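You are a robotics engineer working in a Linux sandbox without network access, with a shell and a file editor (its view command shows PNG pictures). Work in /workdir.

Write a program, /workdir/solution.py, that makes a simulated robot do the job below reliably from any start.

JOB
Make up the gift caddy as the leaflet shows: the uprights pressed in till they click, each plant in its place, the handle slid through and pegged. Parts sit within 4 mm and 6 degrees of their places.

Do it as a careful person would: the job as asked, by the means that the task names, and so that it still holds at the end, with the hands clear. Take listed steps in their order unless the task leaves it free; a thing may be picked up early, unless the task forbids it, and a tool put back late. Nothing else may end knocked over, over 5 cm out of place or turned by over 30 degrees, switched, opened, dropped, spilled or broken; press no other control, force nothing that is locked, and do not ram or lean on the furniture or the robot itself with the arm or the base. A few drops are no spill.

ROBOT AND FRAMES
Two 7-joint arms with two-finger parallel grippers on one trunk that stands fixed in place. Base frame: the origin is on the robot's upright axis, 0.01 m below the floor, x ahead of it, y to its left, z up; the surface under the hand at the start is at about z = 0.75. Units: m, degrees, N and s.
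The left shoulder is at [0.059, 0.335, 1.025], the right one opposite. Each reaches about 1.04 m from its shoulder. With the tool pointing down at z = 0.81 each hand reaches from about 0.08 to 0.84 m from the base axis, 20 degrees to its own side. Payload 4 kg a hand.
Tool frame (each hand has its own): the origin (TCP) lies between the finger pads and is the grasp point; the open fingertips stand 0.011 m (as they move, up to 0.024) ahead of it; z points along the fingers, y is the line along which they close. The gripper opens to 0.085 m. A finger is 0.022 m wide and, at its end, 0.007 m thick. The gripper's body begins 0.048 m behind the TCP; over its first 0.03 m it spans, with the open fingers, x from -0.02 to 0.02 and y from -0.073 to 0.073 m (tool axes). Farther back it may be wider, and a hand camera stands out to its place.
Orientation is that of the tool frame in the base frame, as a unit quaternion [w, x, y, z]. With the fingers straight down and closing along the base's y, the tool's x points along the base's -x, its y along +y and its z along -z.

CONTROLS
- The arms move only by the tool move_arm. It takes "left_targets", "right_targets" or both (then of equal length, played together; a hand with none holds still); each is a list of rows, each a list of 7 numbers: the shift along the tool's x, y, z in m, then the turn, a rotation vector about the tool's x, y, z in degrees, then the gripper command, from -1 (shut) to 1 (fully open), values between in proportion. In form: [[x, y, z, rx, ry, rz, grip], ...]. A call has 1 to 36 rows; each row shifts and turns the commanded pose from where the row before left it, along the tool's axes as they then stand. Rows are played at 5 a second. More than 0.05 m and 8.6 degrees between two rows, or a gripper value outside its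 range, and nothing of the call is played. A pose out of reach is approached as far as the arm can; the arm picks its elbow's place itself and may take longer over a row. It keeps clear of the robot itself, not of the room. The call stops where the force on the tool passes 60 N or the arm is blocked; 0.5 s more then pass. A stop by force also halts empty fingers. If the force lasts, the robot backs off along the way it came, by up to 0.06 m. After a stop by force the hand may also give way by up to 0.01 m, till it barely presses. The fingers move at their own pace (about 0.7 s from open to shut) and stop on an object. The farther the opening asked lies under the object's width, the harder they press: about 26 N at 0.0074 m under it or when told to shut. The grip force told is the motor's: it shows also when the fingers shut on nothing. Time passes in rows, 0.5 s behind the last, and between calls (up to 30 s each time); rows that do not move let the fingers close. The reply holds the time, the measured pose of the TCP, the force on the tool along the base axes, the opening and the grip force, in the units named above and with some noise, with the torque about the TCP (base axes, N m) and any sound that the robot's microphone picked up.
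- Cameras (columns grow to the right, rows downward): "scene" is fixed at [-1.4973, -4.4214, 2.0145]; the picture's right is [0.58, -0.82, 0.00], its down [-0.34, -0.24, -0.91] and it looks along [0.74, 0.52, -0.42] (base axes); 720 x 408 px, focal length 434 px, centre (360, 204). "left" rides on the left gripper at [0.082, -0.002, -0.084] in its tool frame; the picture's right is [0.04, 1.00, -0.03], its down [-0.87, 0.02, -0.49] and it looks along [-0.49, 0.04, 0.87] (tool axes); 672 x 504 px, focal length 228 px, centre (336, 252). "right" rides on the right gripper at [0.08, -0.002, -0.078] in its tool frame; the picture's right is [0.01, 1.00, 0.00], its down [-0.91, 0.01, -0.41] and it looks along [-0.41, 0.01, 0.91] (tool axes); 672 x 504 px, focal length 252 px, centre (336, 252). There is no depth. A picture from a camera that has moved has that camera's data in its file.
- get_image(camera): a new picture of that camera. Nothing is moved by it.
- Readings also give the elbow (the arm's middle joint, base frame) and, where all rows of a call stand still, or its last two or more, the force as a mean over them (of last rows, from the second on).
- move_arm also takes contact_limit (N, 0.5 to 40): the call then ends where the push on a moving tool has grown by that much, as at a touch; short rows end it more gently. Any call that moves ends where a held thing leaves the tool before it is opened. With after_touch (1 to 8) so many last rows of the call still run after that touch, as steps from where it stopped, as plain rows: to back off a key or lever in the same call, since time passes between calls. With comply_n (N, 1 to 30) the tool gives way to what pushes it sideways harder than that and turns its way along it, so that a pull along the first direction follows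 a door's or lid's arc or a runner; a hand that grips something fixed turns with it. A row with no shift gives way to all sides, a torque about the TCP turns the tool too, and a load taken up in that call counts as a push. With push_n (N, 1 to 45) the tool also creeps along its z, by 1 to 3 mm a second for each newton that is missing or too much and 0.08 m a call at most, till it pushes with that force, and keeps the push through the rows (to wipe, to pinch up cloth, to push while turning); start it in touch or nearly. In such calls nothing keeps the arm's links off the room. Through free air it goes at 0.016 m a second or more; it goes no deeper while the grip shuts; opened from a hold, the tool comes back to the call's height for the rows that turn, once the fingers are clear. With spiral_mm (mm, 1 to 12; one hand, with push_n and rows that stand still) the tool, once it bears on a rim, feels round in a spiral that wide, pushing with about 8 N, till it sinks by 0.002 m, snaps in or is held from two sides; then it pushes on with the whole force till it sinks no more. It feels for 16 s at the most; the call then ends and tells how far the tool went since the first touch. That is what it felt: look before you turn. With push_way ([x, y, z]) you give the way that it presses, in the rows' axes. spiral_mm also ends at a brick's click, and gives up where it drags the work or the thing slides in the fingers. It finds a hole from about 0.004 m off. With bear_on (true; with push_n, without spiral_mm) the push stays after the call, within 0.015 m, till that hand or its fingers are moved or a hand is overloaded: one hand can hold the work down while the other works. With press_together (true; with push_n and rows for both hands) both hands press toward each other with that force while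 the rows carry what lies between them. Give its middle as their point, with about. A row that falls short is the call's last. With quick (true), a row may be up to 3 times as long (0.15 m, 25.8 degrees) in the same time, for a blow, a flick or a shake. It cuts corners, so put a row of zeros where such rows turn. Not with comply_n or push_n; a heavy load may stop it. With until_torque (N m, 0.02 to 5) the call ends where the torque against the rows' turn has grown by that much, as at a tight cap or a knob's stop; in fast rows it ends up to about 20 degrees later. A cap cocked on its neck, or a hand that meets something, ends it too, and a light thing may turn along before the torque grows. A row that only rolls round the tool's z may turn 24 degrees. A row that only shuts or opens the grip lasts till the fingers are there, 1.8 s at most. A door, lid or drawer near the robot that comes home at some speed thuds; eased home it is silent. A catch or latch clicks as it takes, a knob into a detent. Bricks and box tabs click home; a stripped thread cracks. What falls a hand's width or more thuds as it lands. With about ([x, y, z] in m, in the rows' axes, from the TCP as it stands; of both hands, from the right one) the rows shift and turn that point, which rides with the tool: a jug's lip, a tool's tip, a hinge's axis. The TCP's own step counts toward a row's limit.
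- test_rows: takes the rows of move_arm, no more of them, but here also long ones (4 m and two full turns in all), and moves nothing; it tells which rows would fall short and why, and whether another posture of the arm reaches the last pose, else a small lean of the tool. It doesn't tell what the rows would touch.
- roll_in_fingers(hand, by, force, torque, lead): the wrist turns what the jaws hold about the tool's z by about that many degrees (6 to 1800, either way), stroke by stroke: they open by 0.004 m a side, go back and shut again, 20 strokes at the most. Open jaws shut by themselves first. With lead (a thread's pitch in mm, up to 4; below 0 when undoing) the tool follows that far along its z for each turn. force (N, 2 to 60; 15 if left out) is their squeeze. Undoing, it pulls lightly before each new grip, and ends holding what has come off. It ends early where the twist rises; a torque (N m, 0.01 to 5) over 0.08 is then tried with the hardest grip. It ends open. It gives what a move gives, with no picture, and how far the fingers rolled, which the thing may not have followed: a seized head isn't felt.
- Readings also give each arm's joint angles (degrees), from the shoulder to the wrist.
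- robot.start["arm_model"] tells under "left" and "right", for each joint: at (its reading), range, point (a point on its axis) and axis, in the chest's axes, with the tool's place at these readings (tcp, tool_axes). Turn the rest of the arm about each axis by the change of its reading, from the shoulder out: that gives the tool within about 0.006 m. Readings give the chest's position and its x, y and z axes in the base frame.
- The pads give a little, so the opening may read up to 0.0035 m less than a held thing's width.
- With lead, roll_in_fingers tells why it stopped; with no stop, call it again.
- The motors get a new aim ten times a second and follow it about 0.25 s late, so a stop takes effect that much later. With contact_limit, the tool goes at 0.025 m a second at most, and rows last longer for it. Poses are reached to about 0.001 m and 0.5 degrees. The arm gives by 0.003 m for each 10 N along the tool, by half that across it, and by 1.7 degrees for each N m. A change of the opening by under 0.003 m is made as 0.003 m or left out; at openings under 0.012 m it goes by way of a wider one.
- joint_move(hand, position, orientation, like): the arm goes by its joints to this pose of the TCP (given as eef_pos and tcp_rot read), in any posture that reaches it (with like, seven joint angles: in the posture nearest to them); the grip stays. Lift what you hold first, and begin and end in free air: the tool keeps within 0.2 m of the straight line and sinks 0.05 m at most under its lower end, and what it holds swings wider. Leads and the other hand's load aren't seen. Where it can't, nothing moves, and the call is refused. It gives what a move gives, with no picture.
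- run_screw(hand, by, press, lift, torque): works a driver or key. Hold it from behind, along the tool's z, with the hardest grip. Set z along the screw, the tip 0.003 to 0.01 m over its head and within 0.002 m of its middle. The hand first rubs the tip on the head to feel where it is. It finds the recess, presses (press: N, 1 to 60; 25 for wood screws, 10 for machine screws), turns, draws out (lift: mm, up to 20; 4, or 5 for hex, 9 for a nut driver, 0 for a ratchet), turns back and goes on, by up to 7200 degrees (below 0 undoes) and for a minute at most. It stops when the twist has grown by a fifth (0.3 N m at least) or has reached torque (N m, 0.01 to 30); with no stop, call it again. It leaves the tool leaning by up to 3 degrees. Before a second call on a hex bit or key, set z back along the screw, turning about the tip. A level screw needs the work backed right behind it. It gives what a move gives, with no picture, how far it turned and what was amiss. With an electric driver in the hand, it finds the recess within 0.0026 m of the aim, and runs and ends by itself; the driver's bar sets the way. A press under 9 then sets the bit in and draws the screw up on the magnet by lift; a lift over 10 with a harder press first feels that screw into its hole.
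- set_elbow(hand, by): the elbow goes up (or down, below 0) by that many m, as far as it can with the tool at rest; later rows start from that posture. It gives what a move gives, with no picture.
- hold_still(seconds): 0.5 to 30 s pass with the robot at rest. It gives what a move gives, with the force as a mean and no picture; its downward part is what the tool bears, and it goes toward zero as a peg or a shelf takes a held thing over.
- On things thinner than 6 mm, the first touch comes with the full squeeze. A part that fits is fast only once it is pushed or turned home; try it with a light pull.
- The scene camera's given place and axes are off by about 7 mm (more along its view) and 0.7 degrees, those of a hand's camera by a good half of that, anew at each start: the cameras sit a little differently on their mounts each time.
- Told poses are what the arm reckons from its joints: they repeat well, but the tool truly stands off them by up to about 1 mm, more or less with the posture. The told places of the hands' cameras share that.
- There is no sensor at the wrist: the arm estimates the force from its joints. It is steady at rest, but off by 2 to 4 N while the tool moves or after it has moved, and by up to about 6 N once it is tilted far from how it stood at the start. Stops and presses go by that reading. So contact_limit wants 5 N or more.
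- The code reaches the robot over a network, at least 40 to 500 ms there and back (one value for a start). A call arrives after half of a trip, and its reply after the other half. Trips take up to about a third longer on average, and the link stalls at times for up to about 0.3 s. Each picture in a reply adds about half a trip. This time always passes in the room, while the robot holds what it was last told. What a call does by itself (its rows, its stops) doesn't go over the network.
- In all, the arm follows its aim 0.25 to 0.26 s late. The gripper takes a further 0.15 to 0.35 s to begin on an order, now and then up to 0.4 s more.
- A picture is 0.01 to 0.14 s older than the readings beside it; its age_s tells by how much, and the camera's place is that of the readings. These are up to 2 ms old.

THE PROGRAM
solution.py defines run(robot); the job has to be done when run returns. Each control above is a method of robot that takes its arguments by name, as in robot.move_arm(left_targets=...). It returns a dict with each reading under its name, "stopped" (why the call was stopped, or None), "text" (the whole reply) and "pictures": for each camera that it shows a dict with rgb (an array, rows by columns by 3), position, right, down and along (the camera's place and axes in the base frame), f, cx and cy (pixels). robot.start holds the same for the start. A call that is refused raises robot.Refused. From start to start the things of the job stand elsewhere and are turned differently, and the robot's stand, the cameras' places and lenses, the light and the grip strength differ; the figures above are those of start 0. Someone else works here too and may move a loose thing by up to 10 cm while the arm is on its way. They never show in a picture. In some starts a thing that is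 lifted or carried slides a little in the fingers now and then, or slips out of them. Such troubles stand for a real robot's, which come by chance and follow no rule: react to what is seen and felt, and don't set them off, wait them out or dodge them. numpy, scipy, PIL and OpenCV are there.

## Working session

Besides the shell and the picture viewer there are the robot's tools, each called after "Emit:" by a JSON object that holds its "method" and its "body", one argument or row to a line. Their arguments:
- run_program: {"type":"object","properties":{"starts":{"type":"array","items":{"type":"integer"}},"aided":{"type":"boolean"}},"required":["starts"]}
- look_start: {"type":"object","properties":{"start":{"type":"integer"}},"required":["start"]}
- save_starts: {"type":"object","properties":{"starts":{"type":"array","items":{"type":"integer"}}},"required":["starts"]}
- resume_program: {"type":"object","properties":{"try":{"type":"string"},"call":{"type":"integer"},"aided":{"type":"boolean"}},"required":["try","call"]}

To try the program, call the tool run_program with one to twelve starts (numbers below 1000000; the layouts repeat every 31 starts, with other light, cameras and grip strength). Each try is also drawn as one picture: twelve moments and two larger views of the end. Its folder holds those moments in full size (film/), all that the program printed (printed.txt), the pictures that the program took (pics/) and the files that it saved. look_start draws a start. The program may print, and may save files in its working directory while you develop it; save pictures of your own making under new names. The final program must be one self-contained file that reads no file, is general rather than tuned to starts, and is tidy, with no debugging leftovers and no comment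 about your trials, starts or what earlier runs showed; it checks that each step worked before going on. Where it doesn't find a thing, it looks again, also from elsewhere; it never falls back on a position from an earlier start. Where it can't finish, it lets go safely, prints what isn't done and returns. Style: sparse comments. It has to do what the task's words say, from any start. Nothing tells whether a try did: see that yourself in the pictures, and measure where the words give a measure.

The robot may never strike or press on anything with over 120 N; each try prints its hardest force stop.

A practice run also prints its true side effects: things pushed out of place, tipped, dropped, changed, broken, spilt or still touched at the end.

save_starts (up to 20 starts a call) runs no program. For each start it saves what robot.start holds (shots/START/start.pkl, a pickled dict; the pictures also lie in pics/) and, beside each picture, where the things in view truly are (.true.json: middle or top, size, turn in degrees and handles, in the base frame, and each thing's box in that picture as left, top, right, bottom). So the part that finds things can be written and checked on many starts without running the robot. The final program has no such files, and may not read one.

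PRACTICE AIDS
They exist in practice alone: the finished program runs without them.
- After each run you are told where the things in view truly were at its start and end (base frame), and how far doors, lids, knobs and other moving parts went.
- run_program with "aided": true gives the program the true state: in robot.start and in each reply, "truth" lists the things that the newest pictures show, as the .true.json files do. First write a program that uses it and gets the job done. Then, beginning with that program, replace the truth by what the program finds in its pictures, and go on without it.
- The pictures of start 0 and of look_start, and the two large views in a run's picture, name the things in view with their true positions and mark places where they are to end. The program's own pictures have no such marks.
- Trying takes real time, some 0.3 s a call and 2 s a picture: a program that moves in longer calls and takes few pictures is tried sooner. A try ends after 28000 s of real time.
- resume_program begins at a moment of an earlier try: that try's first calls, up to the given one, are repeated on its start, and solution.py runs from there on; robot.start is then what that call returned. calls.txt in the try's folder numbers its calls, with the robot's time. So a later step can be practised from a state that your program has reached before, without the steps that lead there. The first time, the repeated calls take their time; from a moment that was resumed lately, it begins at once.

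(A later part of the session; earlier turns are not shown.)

Emit:
{"method": "run_program", "body": {
  "starts": [31,3,4,7,10,11,13,14,15,16,18,19],
  "aided": true
}}

```text
start 31: the program ran to its end; ended at 1227 s after 693 calls; force stops 0; side effects: none; picture: runs/028_start31/film.png
truly, at the start (base frame, m): plant caddy middle [0.673, -0.031, 0.771], turned 96.0 degrees; mini heather middle [0.742, 0.311, 0.822], turned 46.0 degrees; mini cyclamen middle [0.424, 0.185, 0.811], turned -143.0 degrees; mini heather middle [0.659, 0.146, 0.819], turned 153.0 degrees; mini heather middle [0.671, 0.461, 0.819], turned -86.0 degrees; mini cyclamen middle [0.532, 0.06, 0.811], turned 18.0 degrees; mini heather middle [0.499, 0.13, 0.822], turned 113.0 degrees; handle peg middle [0.45, -0.329, 0.772], turned -77.0 degrees; handle peg middle [0.806, -0.196, 0.772], turned 1.0 degrees; handle bar middle [0.445, -0.108, 0.76], turned -83.0 degrees; handle upright middle [0.621, -0.217, 0.851], turned 102.0 degrees; handle upright middle [0.634, -0.283, 0.851], turned 102.0 degrees; parts holder middle [0.637, -0.293, 0.763], turned -78.0 degrees
truly, at the end (base frame, m): plant caddy middle [0.673, -0.03, 0.771], turned 96.0 degrees; mini heather middle [0.727, -0.096, 0.828], turned 52.0 degrees; mini cyclamen middle [0.629, -0.035, 0.817], turned -167.0 degrees; mini heather middle [0.635, -0.106, 0.825], turned 144.0 degrees; mini heather middle [0.711, 0.046, 0.825], turned 152.0 degrees; mini cyclamen middle [0.718, -0.027, 0.817], turned -7.0 degrees; mini heather middle [0.621, 0.034, 0.828], turned 121.0 degrees; handle peg middle [0.686, -0.167, 0.925], turned -115.0 degrees; handle peg middle [0.658, 0.106, 0.925], turned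 33.0 degrees; handle bar middle [0.673, -0.031, 0.92], turned -84.0 degrees; handle upright middle [0.685, -0.147, 0.853], turned 96.0 degrees; handle upright middle [0.661, 0.086, 0.853], turned 96.0 degrees; baby pumpkin middle [0.508, 0.74, 0.769], turned 117.0 degrees; card punnet right front ear middle [0.468, 0.921, 0.751], turned to 0.0 degrees (shut 90.0, open 0.0)
truly, parts that move: card punnet right front ear turns from 90 (shut) to 0 (open) degrees: 0 at the start, 0 to 0 on the way, 0 at the end; card punnet right inner wall turns from 90 (shut) to 0 (open) degrees: -0 at the start, -0 to -0 on the way, -0 at the end; card punnet right wall top turns from 90 (shut) to 0 (open) degrees: -0 at the start, -0 to -0 on the way, -0 at the end
Setback: the white heather doesn't go in
Setback: the purple heather doesn't go in
The gift caddy is made up.

start 3: the program ran to its end; ended at 918 s after 529 calls; force stops 0; side effects: none; picture: runs/028_start3/film.png
truly, at the start (base frame, m): plant caddy middle [0.734, -0.163, 0.766], turned 89.0 degrees; mini heather middle [0.577, -0.23, 0.818], turned -30.0 degrees; mini cyclamen middle [0.539, 0.066, 0.807], turned -176.0 degrees; mini heather middle [0.788, 0.115, 0.815], turned 59.0 degrees; mini heather middle [0.724, 0.224, 0.815], turned -171.0 degrees; mini cyclamen middle [0.585, -0.014, 0.807], turned -49.0 degrees; mini heather middle [0.66, 0.022, 0.818], turned -120.0 degrees; handle peg middle [0.732, -0.423, 0.768], turned 46.0 degrees; handle peg middle [0.56, -0.381, 0.768], turned 33.0 degrees; handle bar middle [0.519, -0.2, 0.756], turned -83.0 degrees; handle upright middle [0.641, -0.42, 0.848], turned 99.0 degrees; handle upright middle [0.652, -0.488, 0.848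], turned 99.0 degrees; parts holder middle [0.653, -0.498, 0.759], turned -81.0 degrees
truly, at the end (base frame, m): plant caddy middle [0.735, -0.163, 0.766], turned 89.0 degrees; mini heather middle [0.778, -0.236, 0.825], turned -2.0 degrees; mini cyclamen middle [0.782, -0.163, 0.813], turned -178.0 degrees; mini heather middle [0.687, -0.231, 0.822], turned -48.0 degrees; mini heather middle [0.784, -0.093, 0.822], turned -147.0 degrees; mini cyclamen middle [0.69, -0.161, 0.813], turned -66.0 degrees; mini heather middle [0.691, -0.09, 0.825], turned -137.0 degrees; handle peg middle [0.738, -0.023, 0.923], turned 31.0 degrees; handle bar middle [0.735, -0.163, 0.918], turned -91.0 degrees; handle upright middle [0.738, -0.044, 0.851], turned 88.0 degrees; handle upright middle [0.732, -0.282, 0.851], turned 88.0 degrees; baby pumpkin middle [0.461, 0.616, 0.764], turned 99.0 degrees; card punnet right front ear middle [0.479, 0.762, 0.747], turned to 0.0 degrees (shut 90.0, open 0.0); card punnet front wall middle [0.466, 0.885, 0.747], turned to -0.0 degrees (shut 90.0, open 0.0)
truly, parts that move: card punnet right front ear turns from 90 (shut) to 0 (open) degrees: 0 at the start, 0 to 0 on the way, 0 at the end; card punnet front wall turns from 90 (shut) to 0 (open) degrees: -0 at the start, -0 to -0 on the way, -0 at the end; card punnet right inner wall turns from 90 (shut) to 0 (open) degrees: -0 at the start, -0 to -0 on the way, -0 at the end; card punnet right outer wall turns from 90 (shut) to 0 (open) degrees: 0 at the start, 0 to 0 on the way, 0 at the end; card punnet back wall turns from 90 (shut) to 0 (open) degrees: -0 at the start, -0 to -0 on the way, -0 at the end; card punnet right wall top turns from 90 (shut) to 0 (open) degrees: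 -0 at the start, -0 to -0 on the way, -0 at the end
The gift caddy is made up.

start 4: the program ran to its end; ended at 1544 s after 801 calls; force stops 0; side effects: none; picture: runs/028_start4/film.png
truly, at the start (base frame, m): plant caddy middle [0.686, -0.099, 0.763], turned -117.0 degrees; mini heather middle [0.599, 0.227, 0.812], turned -127.0 degrees; mini cyclamen middle [0.498, 0.219, 0.801], turned 99.0 degrees; mini heather middle [0.571, 0.117, 0.809], turned -173.0 degrees; mini heather middle [0.466, 0.331, 0.809], turned 178.0 degrees; mini cyclamen middle [0.617, 0.372, 0.801], turned -77.0 degrees; mini heather middle [0.685, 0.236, 0.812], turned -96.0 degrees; handle peg middle [0.474, -0.179, 0.765], turned -136.0 degrees; handle peg middle [0.751, -0.394, 0.765], turned 41.0 degrees; handle bar middle [0.512, -0.083, 0.753], turned -81.0 degrees; handle upright middle [0.511, -0.337, 0.84], turned 119.0 degrees; handle upright middle [0.541, -0.393, 0.84], turned 119.0 degrees; parts holder middle [0.546, -0.402, 0.756], turned -61.0 degrees
truly, at the end (base frame, m): plant caddy middle [0.686, -0.099, 0.763], turned -117.0 degrees; mini heather middle [0.694, -0.178, 0.818], turned -141.0 degrees; mini cyclamen middle [0.725, -0.119, 0.807], turned 88.0 degrees; mini heather middle [0.618, -0.139, 0.815], turned 69.0 degrees; mini heather middle [0.756, -0.058, 0.815], turned 150.0 degrees; mini cyclamen middle [0.646, -0.079, 0.807], turned -149.0 degrees; mini heather middle [0.678, -0.017, 0.818], turned -122.0 degrees; handle peg middle [0.627, -0.216, 0.91], turned -145.0 degrees; handle peg middle [0.745, 0.018, 0.91], turned 0.0 degrees; handle bar middle [0.686, -0.099, 0.906], turned -117.0 degrees; handle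 upright middle [0.636, -0.198, 0.842], turned 63.0 degrees; handle upright middle [0.736, 0.001, 0.842], turned 63.0 degrees; baby pumpkin middle [0.48, 0.697, 0.762], turned 126.0 degrees
truly, parts that move: card punnet right inner wall turns from 90 (shut) to 0 (open) degrees: -0 at the start, -0 to -0 on the way, -0 at the end; card punnet right wall top turns from 90 (shut) to 0 (open) degrees: -0 at the start, -0 to -0 on the way, -0 at the end; card punnet right outer wall turns from 90 (shut) to 0 (open) degrees: 0 at the start, 0 to 0 on the way, 0 at the end; card punnet right front ear turns from 90 (shut) to 0 (open) degrees: 0 at the start, 0 to 0 on the way, 0 at the end
Setback: the white heather slipped out of the fingers
Setback: the handle slipped out of the fingers
Setback: the handle: it has slid along
The gift caddy is made up.

start 7: the program ran to its end; ended at 2214 s after 969 calls; force stops 0; side effects: none; picture: runs/028_start7/film.png
truly, at the start (base frame, m): plant caddy middle [0.724, -0.287, 0.754], turned -91.0 degrees; mini heather middle [0.777, 0.186, 0.805], turned -177.0 degrees; mini cyclamen middle [0.571, 0.05, 0.794], turned -55.0 degrees; mini heather middle [0.607, 0.158, 0.802], turned 173.0 degrees; mini heather middle [0.72, 0.089, 0.802], turned -114.0 degrees; mini cyclamen middle [0.825, -0.018, 0.794], turned 103.0 degrees; mini heather middle [0.67, -0.089, 0.805], turned 114.0 degrees; handle peg middle [0.587, -0.71, 0.756], turned -159.0 degrees; handle peg middle [0.644, -0.525, 0.756], turned 54.0 degrees; handle bar middle [0.566, -0.3, 0.744], turned -83.0 degrees; handle upright middle [0.736, -0.475, 0.835], turned 82.0 degrees; handle upright middle [0.73, -0.542, 0.835],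 turned 84.0 degrees; parts holder middle [0.729, -0.552, 0.747], turned -96.0 degrees
truly, at the end (base frame, m): plant caddy middle [0.725, -0.287, 0.754], turned -91.0 degrees; mini heather middle [0.681, -0.215, 0.811], turned -148.0 degrees; mini cyclamen middle [0.769, -0.288, 0.8], turned -100.0 degrees; mini heather middle [0.678, -0.356, 0.809], turned 96.0 degrees; mini heather middle [0.771, -0.218, 0.809], turned -117.0 degrees; mini cyclamen middle [0.68, -0.288, 0.8], turned 101.0 degrees; mini heather middle [0.769, -0.358, 0.811], turned 98.0 degrees; handle peg middle [0.587, -0.71, 0.756], turned -159.0 degrees; handle peg middle [0.644, -0.525, 0.756], turned 54.0 degrees; handle bar middle [0.741, -0.05, 0.744], turned -27.0 degrees; handle upright middle [0.727, -0.171, 0.837], turned 89.0 degrees; handle upright middle [0.722, -0.404, 0.837], turned 89.0 degrees; parts holder middle [0.729, -0.552, 0.747], turned -96.0 degrees; leaflet middle [1.028, -0.418, 0.858], turned -87.0 degrees
truly, parts that move: card punnet right inner wall turns from 90 (shut) to 0 (open) degrees: -0 at the start, -0 to -0 on the way, -0 at the end; card punnet right wall top turns from 90 (shut) to 0 (open) degrees: -0 at the start, -0 to -0 on the way, -0 at the end; card punnet right front ear turns from 90 (shut) to 0 (open) degrees: 0 at the start, 0 to 0 on the way, 0 at the end; card punnet right outer wall turns from 90 (shut) to 0 (open) degrees: 0 at the start, 0 to 0 on the way, 0 at the end; card punnet right back ear turns from 90 (shut) to 0 (open) degrees: -0 at the start, -0 to -0 on the way, -0 at the end; card punnet front wall turns from 90 (shut) to 0 (open) degrees: -0 at the start, -0 to -0 on the way, -0 at the end; card punnet left front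 ear turns from 90 (shut) to 0 (open) degrees: -0 at the start, -0 to -0 on the way, -0 at the end
Setback: no view of the work
Setback: no view of the work
Setback: no view of the work
Setback: no view of the work
Setback: no view of the work
Setback: no view of the work
Setback: no view of the work
Setback: no view of the work
Setback: no view of the work
Setback: no view of the work
Not in place: handle (step 5), peg (step 6), peg (step 6)

start 10: the program ran to its end; ended at 946 s after 528 calls; force stops 0; side effects: none; picture: runs/028_start10/film.png
truly, at the start (base frame, m): plant caddy middle [0.687, -0.124, 0.768], turned -84.0 degrees; mini heather middle [0.546, 0.281, 0.821], turned 6.0 degrees; mini cyclamen middle [0.882, 0.236, 0.809], turned -84.0 degrees; mini heather middle [0.483, 0.123, 0.818], turned 136.0 degrees; mini heather middle [0.729, 0.332, 0.818], turned -112.0 degrees; mini cyclamen middle [0.649, 0.057, 0.809], turned -143.0 degrees; mini heather middle [0.666, 0.195, 0.821], turned 105.0 degrees; handle peg middle [0.717, -0.382, 0.77], turned -146.0 degrees; handle peg middle [0.776, -0.388, 0.77], turned 88.0 degrees; handle bar middle [0.552, -0.156, 0.757], turned -87.0 degrees; handle upright middle [0.634, -0.372, 0.851], turned 88.0 degrees; handle upright middle [0.631, -0.441, 0.851], turned 88.0 degrees
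truly, at the end (base frame, m): plant caddy middle [0.688, -0.124, 0.768], turned -84.0 degrees; mini heather middle [0.634, -0.059, 0.827], turned 2.0 degrees; mini cyclamen middle [0.642, -0.128, 0.816], turned -110.0 degrees; mini heather middle [0.726, -0.048, 0.824], turned 98.0 degrees; mini heather middle [0.648, -0.2, 0.824], turned -136.0 degrees; mini cyclamen middle [0.735, -0.118, 0.816], turned -150.0 degrees; mini heather middle [0.742, -0.192, 0.827], turned 125.0 degrees; handle peg middle [0.671, 0.018, 0.927], turned -76.0 degrees; handle bar middle [0.687, -0.123, 0.922], turned -84.0 degrees; handle upright middle [0.7, -0.244, 0.853], turned 96.0 degrees; handle upright middle [0.675, -0.004, 0.853], turned 96.0 degrees; baby pumpkin middle [0.483, 0.645, 0.765], turned 75.0 degrees; card punnet right front ear middle [0.511, 0.813, 0.748], turned to 0.0 degrees (shut 90.0, open 0.0)
truly, parts that move: card punnet right front ear turns from 90 (shut) to 0 (open) degrees: 0 at the start, 0 to 0 on the way, 0 at the end; card punnet right inner wall turns from 90 (shut) to 0 (open) degrees: -0 at the start, -0 to -0 on the way, -0 at the end; card punnet right outer wall turns from 90 (shut) to 0 (open) degrees: 0 at the start, 0 to 0 on the way, 0 at the end
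The gift caddy is made up.

start 11: the program ran to its end; ended at 2394 s after 1159 calls; force stops 0; side effects: caddy peg1 on the floor; picture: runs/028_start11/film.png
truly, at the start (base frame, m): plant caddy middle [0.553, -0.307, 0.768], turned -84.0 degrees; mini heather middle [0.687, 0.012, 0.818], turned 117.0 degrees; mini cyclamen middle [0.531, 0.058, 0.807], turned 64.0 degrees; mini heather middle [0.617, -0.036, 0.815], turned -129.0 degrees; mini heather middle [0.4, -0.372, 0.815], turned -10.0 degrees; mini cyclamen middle [0.688, -0.088, 0.807], turned -56.0 degrees; mini heather middle [0.657, 0.13, 0.818], turned -7.0 degrees; handle peg middle [0.75, -0.523, 0.769], turned -46.0 degrees; handle peg middle [0.363, -0.453, 0.769], turned -39.0 degrees; handle bar middle [0.42, -0.145, 0.758], turned -99.0 degrees; handle upright middle [0.481, -0.496, 0.847], turned 107.0 degrees; handle upright middle [0.5, -0.559, 0.847], turned 107.0 degrees; parts holder middle [0.503, -0.569, 0.761], turned -73.0 degrees
truly, at the end (base frame, m): plant caddy middle [0.55, -0.312, 0.768], turned -85.0 degrees; mini heather middle [0.498, -0.247, 0.824], turned 138.0 degrees; mini cyclamen middle [0.595, -0.308, 0.813], turned 28.0 degrees; mini heather middle [0.589, -0.238, 0.821], turned 149.0 degrees; mini heather middle [0.513, -0.385, 0.821], turned 90.0 degrees; mini cyclamen middle [0.505, -0.318, 0.813], turned 8.0 degrees; mini heather middle [0.602, -0.376, 0.824], turned -107.0 degrees; handle bar middle [0.555, -0.36, 0.908], turned -85.0 degrees; handle upright middle [0.539, -0.197, 0.849], turned 96.0 degrees; handle upright middle [0.561, -0.426, 0.849], turned 95.0 degrees; parts holder middle [0.503, -0.569, 0.761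], turned -73.0 degrees
truly, parts that move: card punnet right inner wall turns from 90 (shut) to 0 (open) degrees: -0 at the start, -0 to -0 on the way, -0 at the end; card punnet right wall top turns from 90 (shut) to 0 (open) degrees: -0 at the start, -0 to -0 on the way, -0 at the end; card punnet right front ear turns from 90 (shut) to 0 (open) degrees: 0 at the start, 0 to 0 on the way, 0 at the end; card punnet right outer wall turns from 90 (shut) to 0 (open) degrees: 0 at the start, 0 to 0 on the way, 0 at the end; card punnet front wall turns from 90 (shut) to 0 (open) degrees: -0 at the start, -0 to -0 on the way, -0 at the end; card punnet left front ear turns from 90 (shut) to 0 (open) degrees: -0 at the start, -0 to -0 on the way, -0 at the end
Setback: the white heather doesn't go in
Setback: the handle isn't in its seat
Setback: the handle isn't in its seat
Setback: the peg isn't where it was
Setback: the fingers didn't close on the handle
Setback: the fingers didn't close on the handle
Setback: the peg isn't where it was
Setback: the peg isn't where it was
Setback: the peg isn't where it was
Not in place: peg (step 6), peg (step 6)

start 13: the program ran to its end; ended at 987 s after 521 calls; force stops 0; side effects: none; picture: runs/028_start13/film.png
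truly, at the start (base frame, m): plant caddy middle [0.536, -0.241, 0.768], turned -113.0 degrees; mini heather middle [0.569, 0.238, 0.818], turned -118.0 degrees; mini cyclamen middle [0.463, 0.226, 0.808], turned 142.0 degrees; mini heather middle [0.542, 0.085, 0.816], turned 164.0 degrees; mini heather middle [0.442, -0.003, 0.816], turned -78.0 degrees; mini cyclamen middle [0.463, 0.082, 0.808], turned -38.0 degrees; mini heather middle [0.657, 0.052, 0.818], turned 130.0 degrees; handle peg middle [0.548, -0.712, 0.77], turned -66.0 degrees; handle peg middle [0.419, -0.488, 0.77], turned -62.0 degrees; handle bar middle [0.368, -0.243, 0.758], turned -94.0 degrees; handle upright middle [0.571, -0.5, 0.848], turned 89.0 degrees; handle upright middle [0.57, -0.566, 0.848], turned 89.0 degrees; parts holder middle [0.57, -0.577, 0.761], turned -91.0 degrees; leaflet middle [0.863, -0.244, 0.875], turned -92.0 degrees
truly, at the end (base frame, m): plant caddy middle [0.54, -0.229, 0.768], turned -113.0 degrees; mini heather middle [0.524, -0.148, 0.825], turned -171.0 degrees; mini cyclamen middle [0.5, -0.212, 0.814], turned 147.0 degrees; mini heather middle [0.473, -0.276, 0.822], turned 87.0 degrees; mini heather middle [0.609, -0.184, 0.822], turned -106.0 degrees; mini cyclamen middle [0.582, -0.244, 0.814], turned -76.0 degrees; mini heather middle [0.555, -0.311, 0.825], turned 47.0 degrees; handle peg middle [0.593, -0.103, 0.92], turned 76.0 degrees; handle peg middle [0.487, -0.353, 0.92], turned -38.0 degrees; handle bar middle [0.54, -0.229, 0.915], turned -113.0 degrees; handle upright middle [0.584, -0.122, 0.85], turned 68.0 degrees; handle upright middle [0.496, -0.335, 0.85], turned 68.0 degrees; baby pumpkin middle [0.459, 0.589, 0.766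], turned 11.0 degrees; card punnet right front ear middle [0.483, 0.733, 0.749], turned to 0.0 degrees (shut 90.0, open 0.0); card punnet right wall top middle [0.56, 0.693, 0.749], turned to -0.0 degrees (shut 90.0, open 0.0); card punnet right outer wall middle [0.562, 0.723, 0.749], turned to 0.0 degrees (shut 90.0, open 0.0)
truly, parts that move: card punnet right front ear turns from 90 (shut) to 0 (open) degrees: 0 at the start, 0 to 0 on the way, 0 at the end; card punnet front wall turns from 90 (shut) to 0 (open) degrees: -0 at the start, -0 to -0 on the way, -0 at the end; card punnet right inner wall turns from 90 (shut) to 0 (open) degrees: -0 at the start, -0 to -0 on the way, -0 at the end; card punnet right wall top turns from 90 (shut) to 0 (open) degrees: -0 at the start, -0 to -0 on the way, -0 at the end; card punnet right outer wall turns from 90 (shut) to 0 (open) degrees: 0 at the start, 0 to 0 on the way, 0 at the end
The gift caddy is made up.

start 14: the program ran to its end; ended at 1033 s after 441 calls; force stops 0; side effects: caddy plant4 on the floor; picture: runs/028_start14/film.png
truly, at the start (base frame, m): plant caddy middle [0.691, -0.283, 0.762], turned -72.0 degrees; mini heather middle [0.783, -0.054, 0.81], turned -23.0 degrees; mini cyclamen middle [0.708, 0.156, 0.799], turned -114.0 degrees; mini heather middle [0.561, -0.072, 0.807], turned -100.0 degrees; mini heather middle [0.582, 0.154, 0.807], turned 102.0 degrees; mini cyclamen middle [0.547, 0.05, 0.799], turned -85.0 degrees; mini heather middle [0.759, 0.058, 0.81], turned -121.0 degrees; handle peg middle [0.511, -0.38, 0.764], turned -97.0 degrees; handle bar middle [0.502, -0.123, 0.753], turned 90.0 degrees; handle upright middle [0.623, -0.516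, 0.837], turned 91.0 degrees; handle upright middle [0.624, -0.578, 0.837], turned 91.0 degrees; parts holder middle [0.624, -0.588, 0.756], turned -89.0 degrees
truly, at the end (base frame, m): plant caddy middle [0.693, -0.283, 0.762], turned -73.0 degrees; mini heather middle [0.752, -0.333, 0.815], turned -96.0 degrees; mini cyclamen middle [0.734, -0.27, 0.805], turned -155.0 degrees; mini heather middle [0.558, 0.046, 0.771], turned -123.0 degrees; mini heather middle [0.582, 0.154, 0.807], turned 102.0 degrees; mini cyclamen middle [0.271, 0.059, 0.04], turned -34.0 degrees; mini heather middle [0.759, 0.058, 0.81], turned -121.0 degrees; handle peg middle [0.511, -0.38, 0.764], turned -97.0 degrees; handle peg middle [0.7, -0.546, 0.764], turned 39.0 degrees; handle bar middle [0.502, -0.123, 0.753], turned 90.0 degrees; handle upright middle [0.661, -0.18, 0.839], turned 107.0 degrees; handle upright middle [0.725, -0.386, 0.839], turned 107.0 degrees
truly, parts that move: card punnet right inner wall turns from 90 (shut) to 0 (open) degrees: -0 at the start, -0 to -0 on the way, -0 at the end; card punnet right wall top turns from 90 (shut) to 0 (open) degrees: -0 at the start, -0 to -0 on the way, -0 at the end; card punnet right front ear turns from 90 (shut) to 0 (open) degrees: 0 at the start, 0 to 0 on the way, 0 at the end
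Setback: the red cyclamen slipped out of the fingers
Setback: the white heather slipped out of the fingers
Setback: the fingers didn't close on the red cyclamen
Setback: the fingers didn't close on the red cyclamen
Setback: the white heather is gone from its place
Not in place: white heather (step 3), purple heather (step 4), red cyclamen (step 4), white heather (step 4), handle (step 5), peg (step 6), peg (step 6)

start 15: the program ran to its end; ended at 912 s after 517 calls; force stops 0; side effects: none; picture: runs/028_start15/film.png
truly, at the start (base frame, m): plant caddy middle [0.659, -0.093, 0.761], turned -102.0 degrees; mini heather middle [0.699, 0.135, 0.809], turned -141.0 degrees; mini cyclamen middle [0.522, 0.277, 0.799], turned -122.0 degrees; mini heather middle [0.544, 0.08, 0.806], turned 176.0 degrees; mini heather middle [0.593, 0.237, 0.806], turned 89.0 degrees; mini cyclamen middle [0.682, 0.334, 0.799], turned 121.0 degrees; mini heather middle [0.548, 0.374, 0.809], turned -88.0 degrees; handle peg middle [0.788, -0.127, 0.763], turned -40.0 degrees; handle peg middle [0.663, -0.517, 0.763], turned 124.0 degrees; handle bar middle [0.526, -0.179, 0.752], turned 91.0 degrees; handle upright middle [0.732, -0.319, 0.836], turned 73.0 degrees; handle upright middle [0.713, -0.379, 0.836], turned 73.0 degrees
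truly, at the end (base frame, m): plant caddy middle [0.662, -0.083, 0.761], turned -102.0 degrees; mini heather middle [0.689, -0.156, 0.815], turned -147.0 degrees; mini cyclamen middle [0.705, -0.092, 0.804], turned -103.0 degrees; mini heather middle [0.717, -0.028, 0.812], turned 149.0 degrees; mini heather middle [0.609, -0.139, 0.812], turned 105.0 degrees; mini cyclamen middle [0.622, -0.074, 0.804], turned 94.0 degrees; mini heather middle [0.635, -0.011, 0.815], turned -160.0 degrees; handle peg middle [0.635, -0.21, 0.905], turned 23.0 degrees; handle peg middle [0.688, 0.04, 0.905], turned 118.0 degrees; handle bar middle [0.662, -0.084, 0.901], turned 78.0 degrees; handle upright middle [0.685, 0.023, 0.838], turned 78.0 degrees; handle upright middle [0.64, -0.19, 0.838], turned 78.0 degrees; baby pumpkin middle [0.543, 0.714, 0.761], turned 89.0 degrees
truly, parts that move: card punnet right inner wall turns from 90 (shut) to 0 (open) degrees: -0 at the start, -0 to -0 on the way, -0 at the end; card punnet right front ear turns from 90 (shut) to 0 (open) degrees: 0 at the start, 0 to 0 on the way, 0 at the end
The gift caddy is made up.

start 16: the program ran to its end; ended at 1594 s after 804 calls; force stops 0; side effects: none; picture: runs/028_start16/film.png
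truly, at the start (base frame, m): plant caddy middle [0.634, -0.137, 0.757], turned -102.0 degrees; mini heather middle [0.721, 0.253, 0.808], turned 37.0 degrees; mini cyclamen middle [0.822, 0.11, 0.797], turned 165.0 degrees; mini heather middle [0.465, 0.287, 0.805], turned 156.0 degrees; mini heather middle [0.488, -0.004, 0.805], turned -93.0 degrees; mini cyclamen middle [0.563, 0.268, 0.797], turned 51.0 degrees; mini heather middle [0.619, 0.092, 0.808], turned -138.0 degrees; handle peg middle [0.405, -0.434, 0.758], turned -89.0 degrees; handle peg middle [0.748, -0.285, 0.758], turned -43.0 degrees; handle bar middle [0.463, -0.217, 0.746], turned 78.0 degrees; handle upright middle [0.591, -0.323, 0.838], turned 67.0 degrees; handle upright middle [0.564, -0.386, 0.838], turned 67.0 degrees; parts holder middle [0.56, -0.395, 0.749], turned -113.0 degrees
truly, at the end (base frame, m): plant caddy middle [0.634, -0.137, 0.757], turned -102.0 degrees; mini heather middle [0.666, -0.216, 0.815], turned 20.0 degrees; mini cyclamen middle [0.589, -0.127, 0.803], turned -18.0 degrees; mini heather middle [0.574, -0.197, 0.812], turned 90.0 degrees; mini heather middle [0.692, -0.078, 0.812], turned -136.0 degrees; mini cyclamen middle [0.678, -0.147, 0.803], turned 55.0 degrees; mini heather middle [0.603, -0.058, 0.815], turned 162.0 degrees; handle peg middle [0.662, 0.001, 0.913], turned -22.0 degrees; handle bar middle [0.634, -0.136, 0.908], turned -102.0 degrees; handle upright middle [0.658, -0.021, 0.84], turned 78.0 degrees; handle upright middle [0.61, -0.253, 0.84], turned 79.0 degrees
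truly, parts that move: card punnet right front ear turns from 90 (shut) to 0 (open) degrees: 0 at the start, 0 to 0 on the way, 0 at the end; card punnet right inner wall turns from 90 (shut) to 0 (open) degrees: -0 at the start, -0 to -0 on the way, -0 at the end; card punnet right wall top turns from 90 (shut) to 0 (open) degrees: -0 at the start, -0 to -0 on the way, -0 at the end
Setback: the purple heather slipped out of the fingers
Setback: the white heather slipped out of the fingers
Setback: the red cyclamen slipped out of the fingers
Setback: no red cyclamen within reach
Setback: the handle isn't in its seat
The gift caddy is made up.

start 18: the program ran to its end; ended at 894 s after 504 calls; force stops 0; side effects: none; picture: runs/028_start18/film.png
truly, at the start (base frame, m): plant caddy middle [0.613, -0.173, 0.752], turned -78.0 degrees; mini heather middle [0.678, 0.143, 0.799], turned -118.0 degrees; mini cyclamen middle [0.498, 0.221, 0.789], turned 86.0 degrees; mini heather middle [0.619, 0.06, 0.796], turned -5.0 degrees; mini heather middle [0.461, -0.005, 0.796], turned -107.0 degrees; mini cyclamen middle [0.608, 0.275, 0.789], turned 71.0 degrees; mini heather middle [0.563, -0.002, 0.799], turned 60.0 degrees; handle peg middle [0.665, -0.605, 0.753], turned 41.0 degrees; handle peg middle [0.442, -0.401, 0.753], turned -160.0 degrees; handle bar middle [0.429, -0.223, 0.742], turned 91.0 degrees; handle upright middle [0.533, -0.398, 0.826], turned 88.0 degrees; handle upright middle [0.531, -0.46, 0.826], turned -95.0 degrees; parts holder middle [0.531, -0.47, 0.745], turned -92.0 degrees; leaflet middle [0.876, -0.205, 0.863], turned -101.0 degrees
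truly, at the end (base frame, m): plant caddy middle [0.613, -0.173, 0.752], turned -78.0 degrees; mini heather middle [0.557, -0.119, 0.805], turned -77.0 degrees; mini cyclamen middle [0.656, -0.164, 0.794], turned 53.0 degrees; mini heather middle [0.587, -0.246, 0.802], turned -50.0 degrees; mini heather middle [0.641, -0.102, 0.802], turned -122.0 degrees; mini cyclamen middle [0.572, -0.183, 0.794], turned -8.0 degrees; mini heather middle [0.668, -0.228, 0.805], turned 56.0 degrees; handle peg middle [0.588, -0.047, 0.894], turned -55.0 degrees; handle bar middle [0.613, -0.172, 0.89], turned 102.0 degrees; handle upright middle [0.635, -0.279, 0.828], turned 102.0 degrees; handle upright middle [0.591, -0.067, 0.828], turned -78.0 degrees; card punnet right front ear middle [0.531, 0.785, 0.734], turned to 0.0 degrees (shut 90.0, open 0.0)
truly, parts that move: card punnet right front ear turns from 90 (shut) to 0 (open) degrees: 0 at the start, 0 to 0 on the way, 0 at the end; card punnet right inner wall turns from 90 (shut) to 0 (open) degrees: -0 at the start, -0 to -0 on the way, -0 at the end
The gift caddy is made up.

start 19: the program ran to its end; ended at 931 s after 529 calls; force stops 0; side effects: none; picture: runs/028_start19/film.png
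truly, at the start (base frame, m): plant caddy middle [0.725, -0.132, 0.752], turned 115.0 degrees; mini heather middle [0.583, 0.202, 0.8], turned 147.0 degrees; mini cyclamen middle [0.632, 0.303, 0.789], turned 100.0 degrees; mini heather middle [0.714, 0.243, 0.797], turned -90.0 degrees; mini heather middle [0.509, 0.278, 0.797], turned 169.0 degrees; mini cyclamen middle [0.656, 0.076, 0.789], turned 29.0 degrees; mini heather middle [0.569, 0.117, 0.8], turned 158.0 degrees; handle peg middle [0.551, -0.575, 0.753], turned 65.0 degrees; handle peg middle [0.528, -0.419, 0.753], turned -29.0 degrees; handle bar middle [0.554, -0.16, 0.742], turned -85.0 degrees; handle upright middle [0.719, -0.366, 0.827], turned 133.0 degrees; handle upright middle [0.762, -0.412, 0.827], turned 133.0 degrees
truly, at the end (base frame, m): plant caddy middle [0.724, -0.131, 0.752], turned 115.0 degrees; mini heather middle [0.659, -0.091, 0.805], turned 172.0 degrees; mini cyclamen middle [0.685, -0.149, 0.795], turned 35.0 degrees; mini heather middle [0.715, -0.208, 0.803], turned -77.0 degrees; mini heather middle [0.736, -0.054, 0.803], turned 152.0 degrees; mini cyclamen middle [0.761, -0.113, 0.795], turned 4.0 degrees; mini heather middle [0.79, -0.171, 0.805], turned 78.0 degrees; handle peg middle [0.669, -0.015, 0.896], turned -23.0 degrees; handle bar middle [0.724, -0.132, 0.892], turned -65.0 degrees; handle upright middle [0.771, -0.23, 0.829], turned 115.0 degrees; handle upright middle [0.677, -0.032, 0.829], turned 115.0 degrees; baby pumpkin middle [0.475, 0.58, 0.751], turned 13.0 degrees; card punnet right front ear middle [0.494, 0.775, 0.734], turned to 0.0 degrees (shut 90.0, open 0.0)
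truly, parts that move: card punnet right front ear turns from 90 (shut) to 0 (open) degrees: 0 at the start, 0 to 0 on the way, 0 at the end; card punnet right inner wall turns from 90 (shut) to 0 (open) degrees: -0 at the start, -0 to -0 on the way, -0 at the end; card punnet right wall top turns from 90 (shut) to 0 (open) degrees: -0 at the start, -0 to -0 on the way, -0 at the end
The gift caddy is made up.
```

```bash
cd /workdir; ls dev; wc -l dev/p*.py dev/debug.py; ls runs | tail -15
```

```text
ba.py
bak
build.sh
debug.py
draw.py
e1.py
e10.py
e11.py
e12.py
e2.py
e3.py
e4.py
e5.py
e6.py
e7.py
e8.py
e9.py
ed.py
fake.py
load.py
m2.py
meas.py
mont.py
p1_geom.py
p2_vision.py
p2b_parts.py
p3_arm.py
p4_scene.py
p5_plan.py
p6_job.py
par.sh
show.py
t1.py
t_cal.py
t_col.py
t_find.py
t_find2.py
t_fing.py
t_fing2.py
t_fing3.py
t_mask.py
t_peg.py
t_plan.py
t_plant.py
t_q.py
t_route.py
t_scene.py
t_seq.py
t_sift.py
t_slice.py
t_why.py
tab.py
tab.txt
x_base.py
   278 dev/p1_geom.py
   114 dev/p2_vision.py
   395 dev/p2b_parts.py
   214 dev/p3_arm.py
   277 dev/p4_scene.py
   304 dev/p5_plan.py
   452 dev/p6_job.py
    73 dev/debug.py
  2107 total
027_start6
027_start7
027_start9
028_start10
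028_start11
028_start13
028_start14
028_start15
028_start16
028_start18
028_start19
028_start3
028_start31
028_start4
028_start7
```

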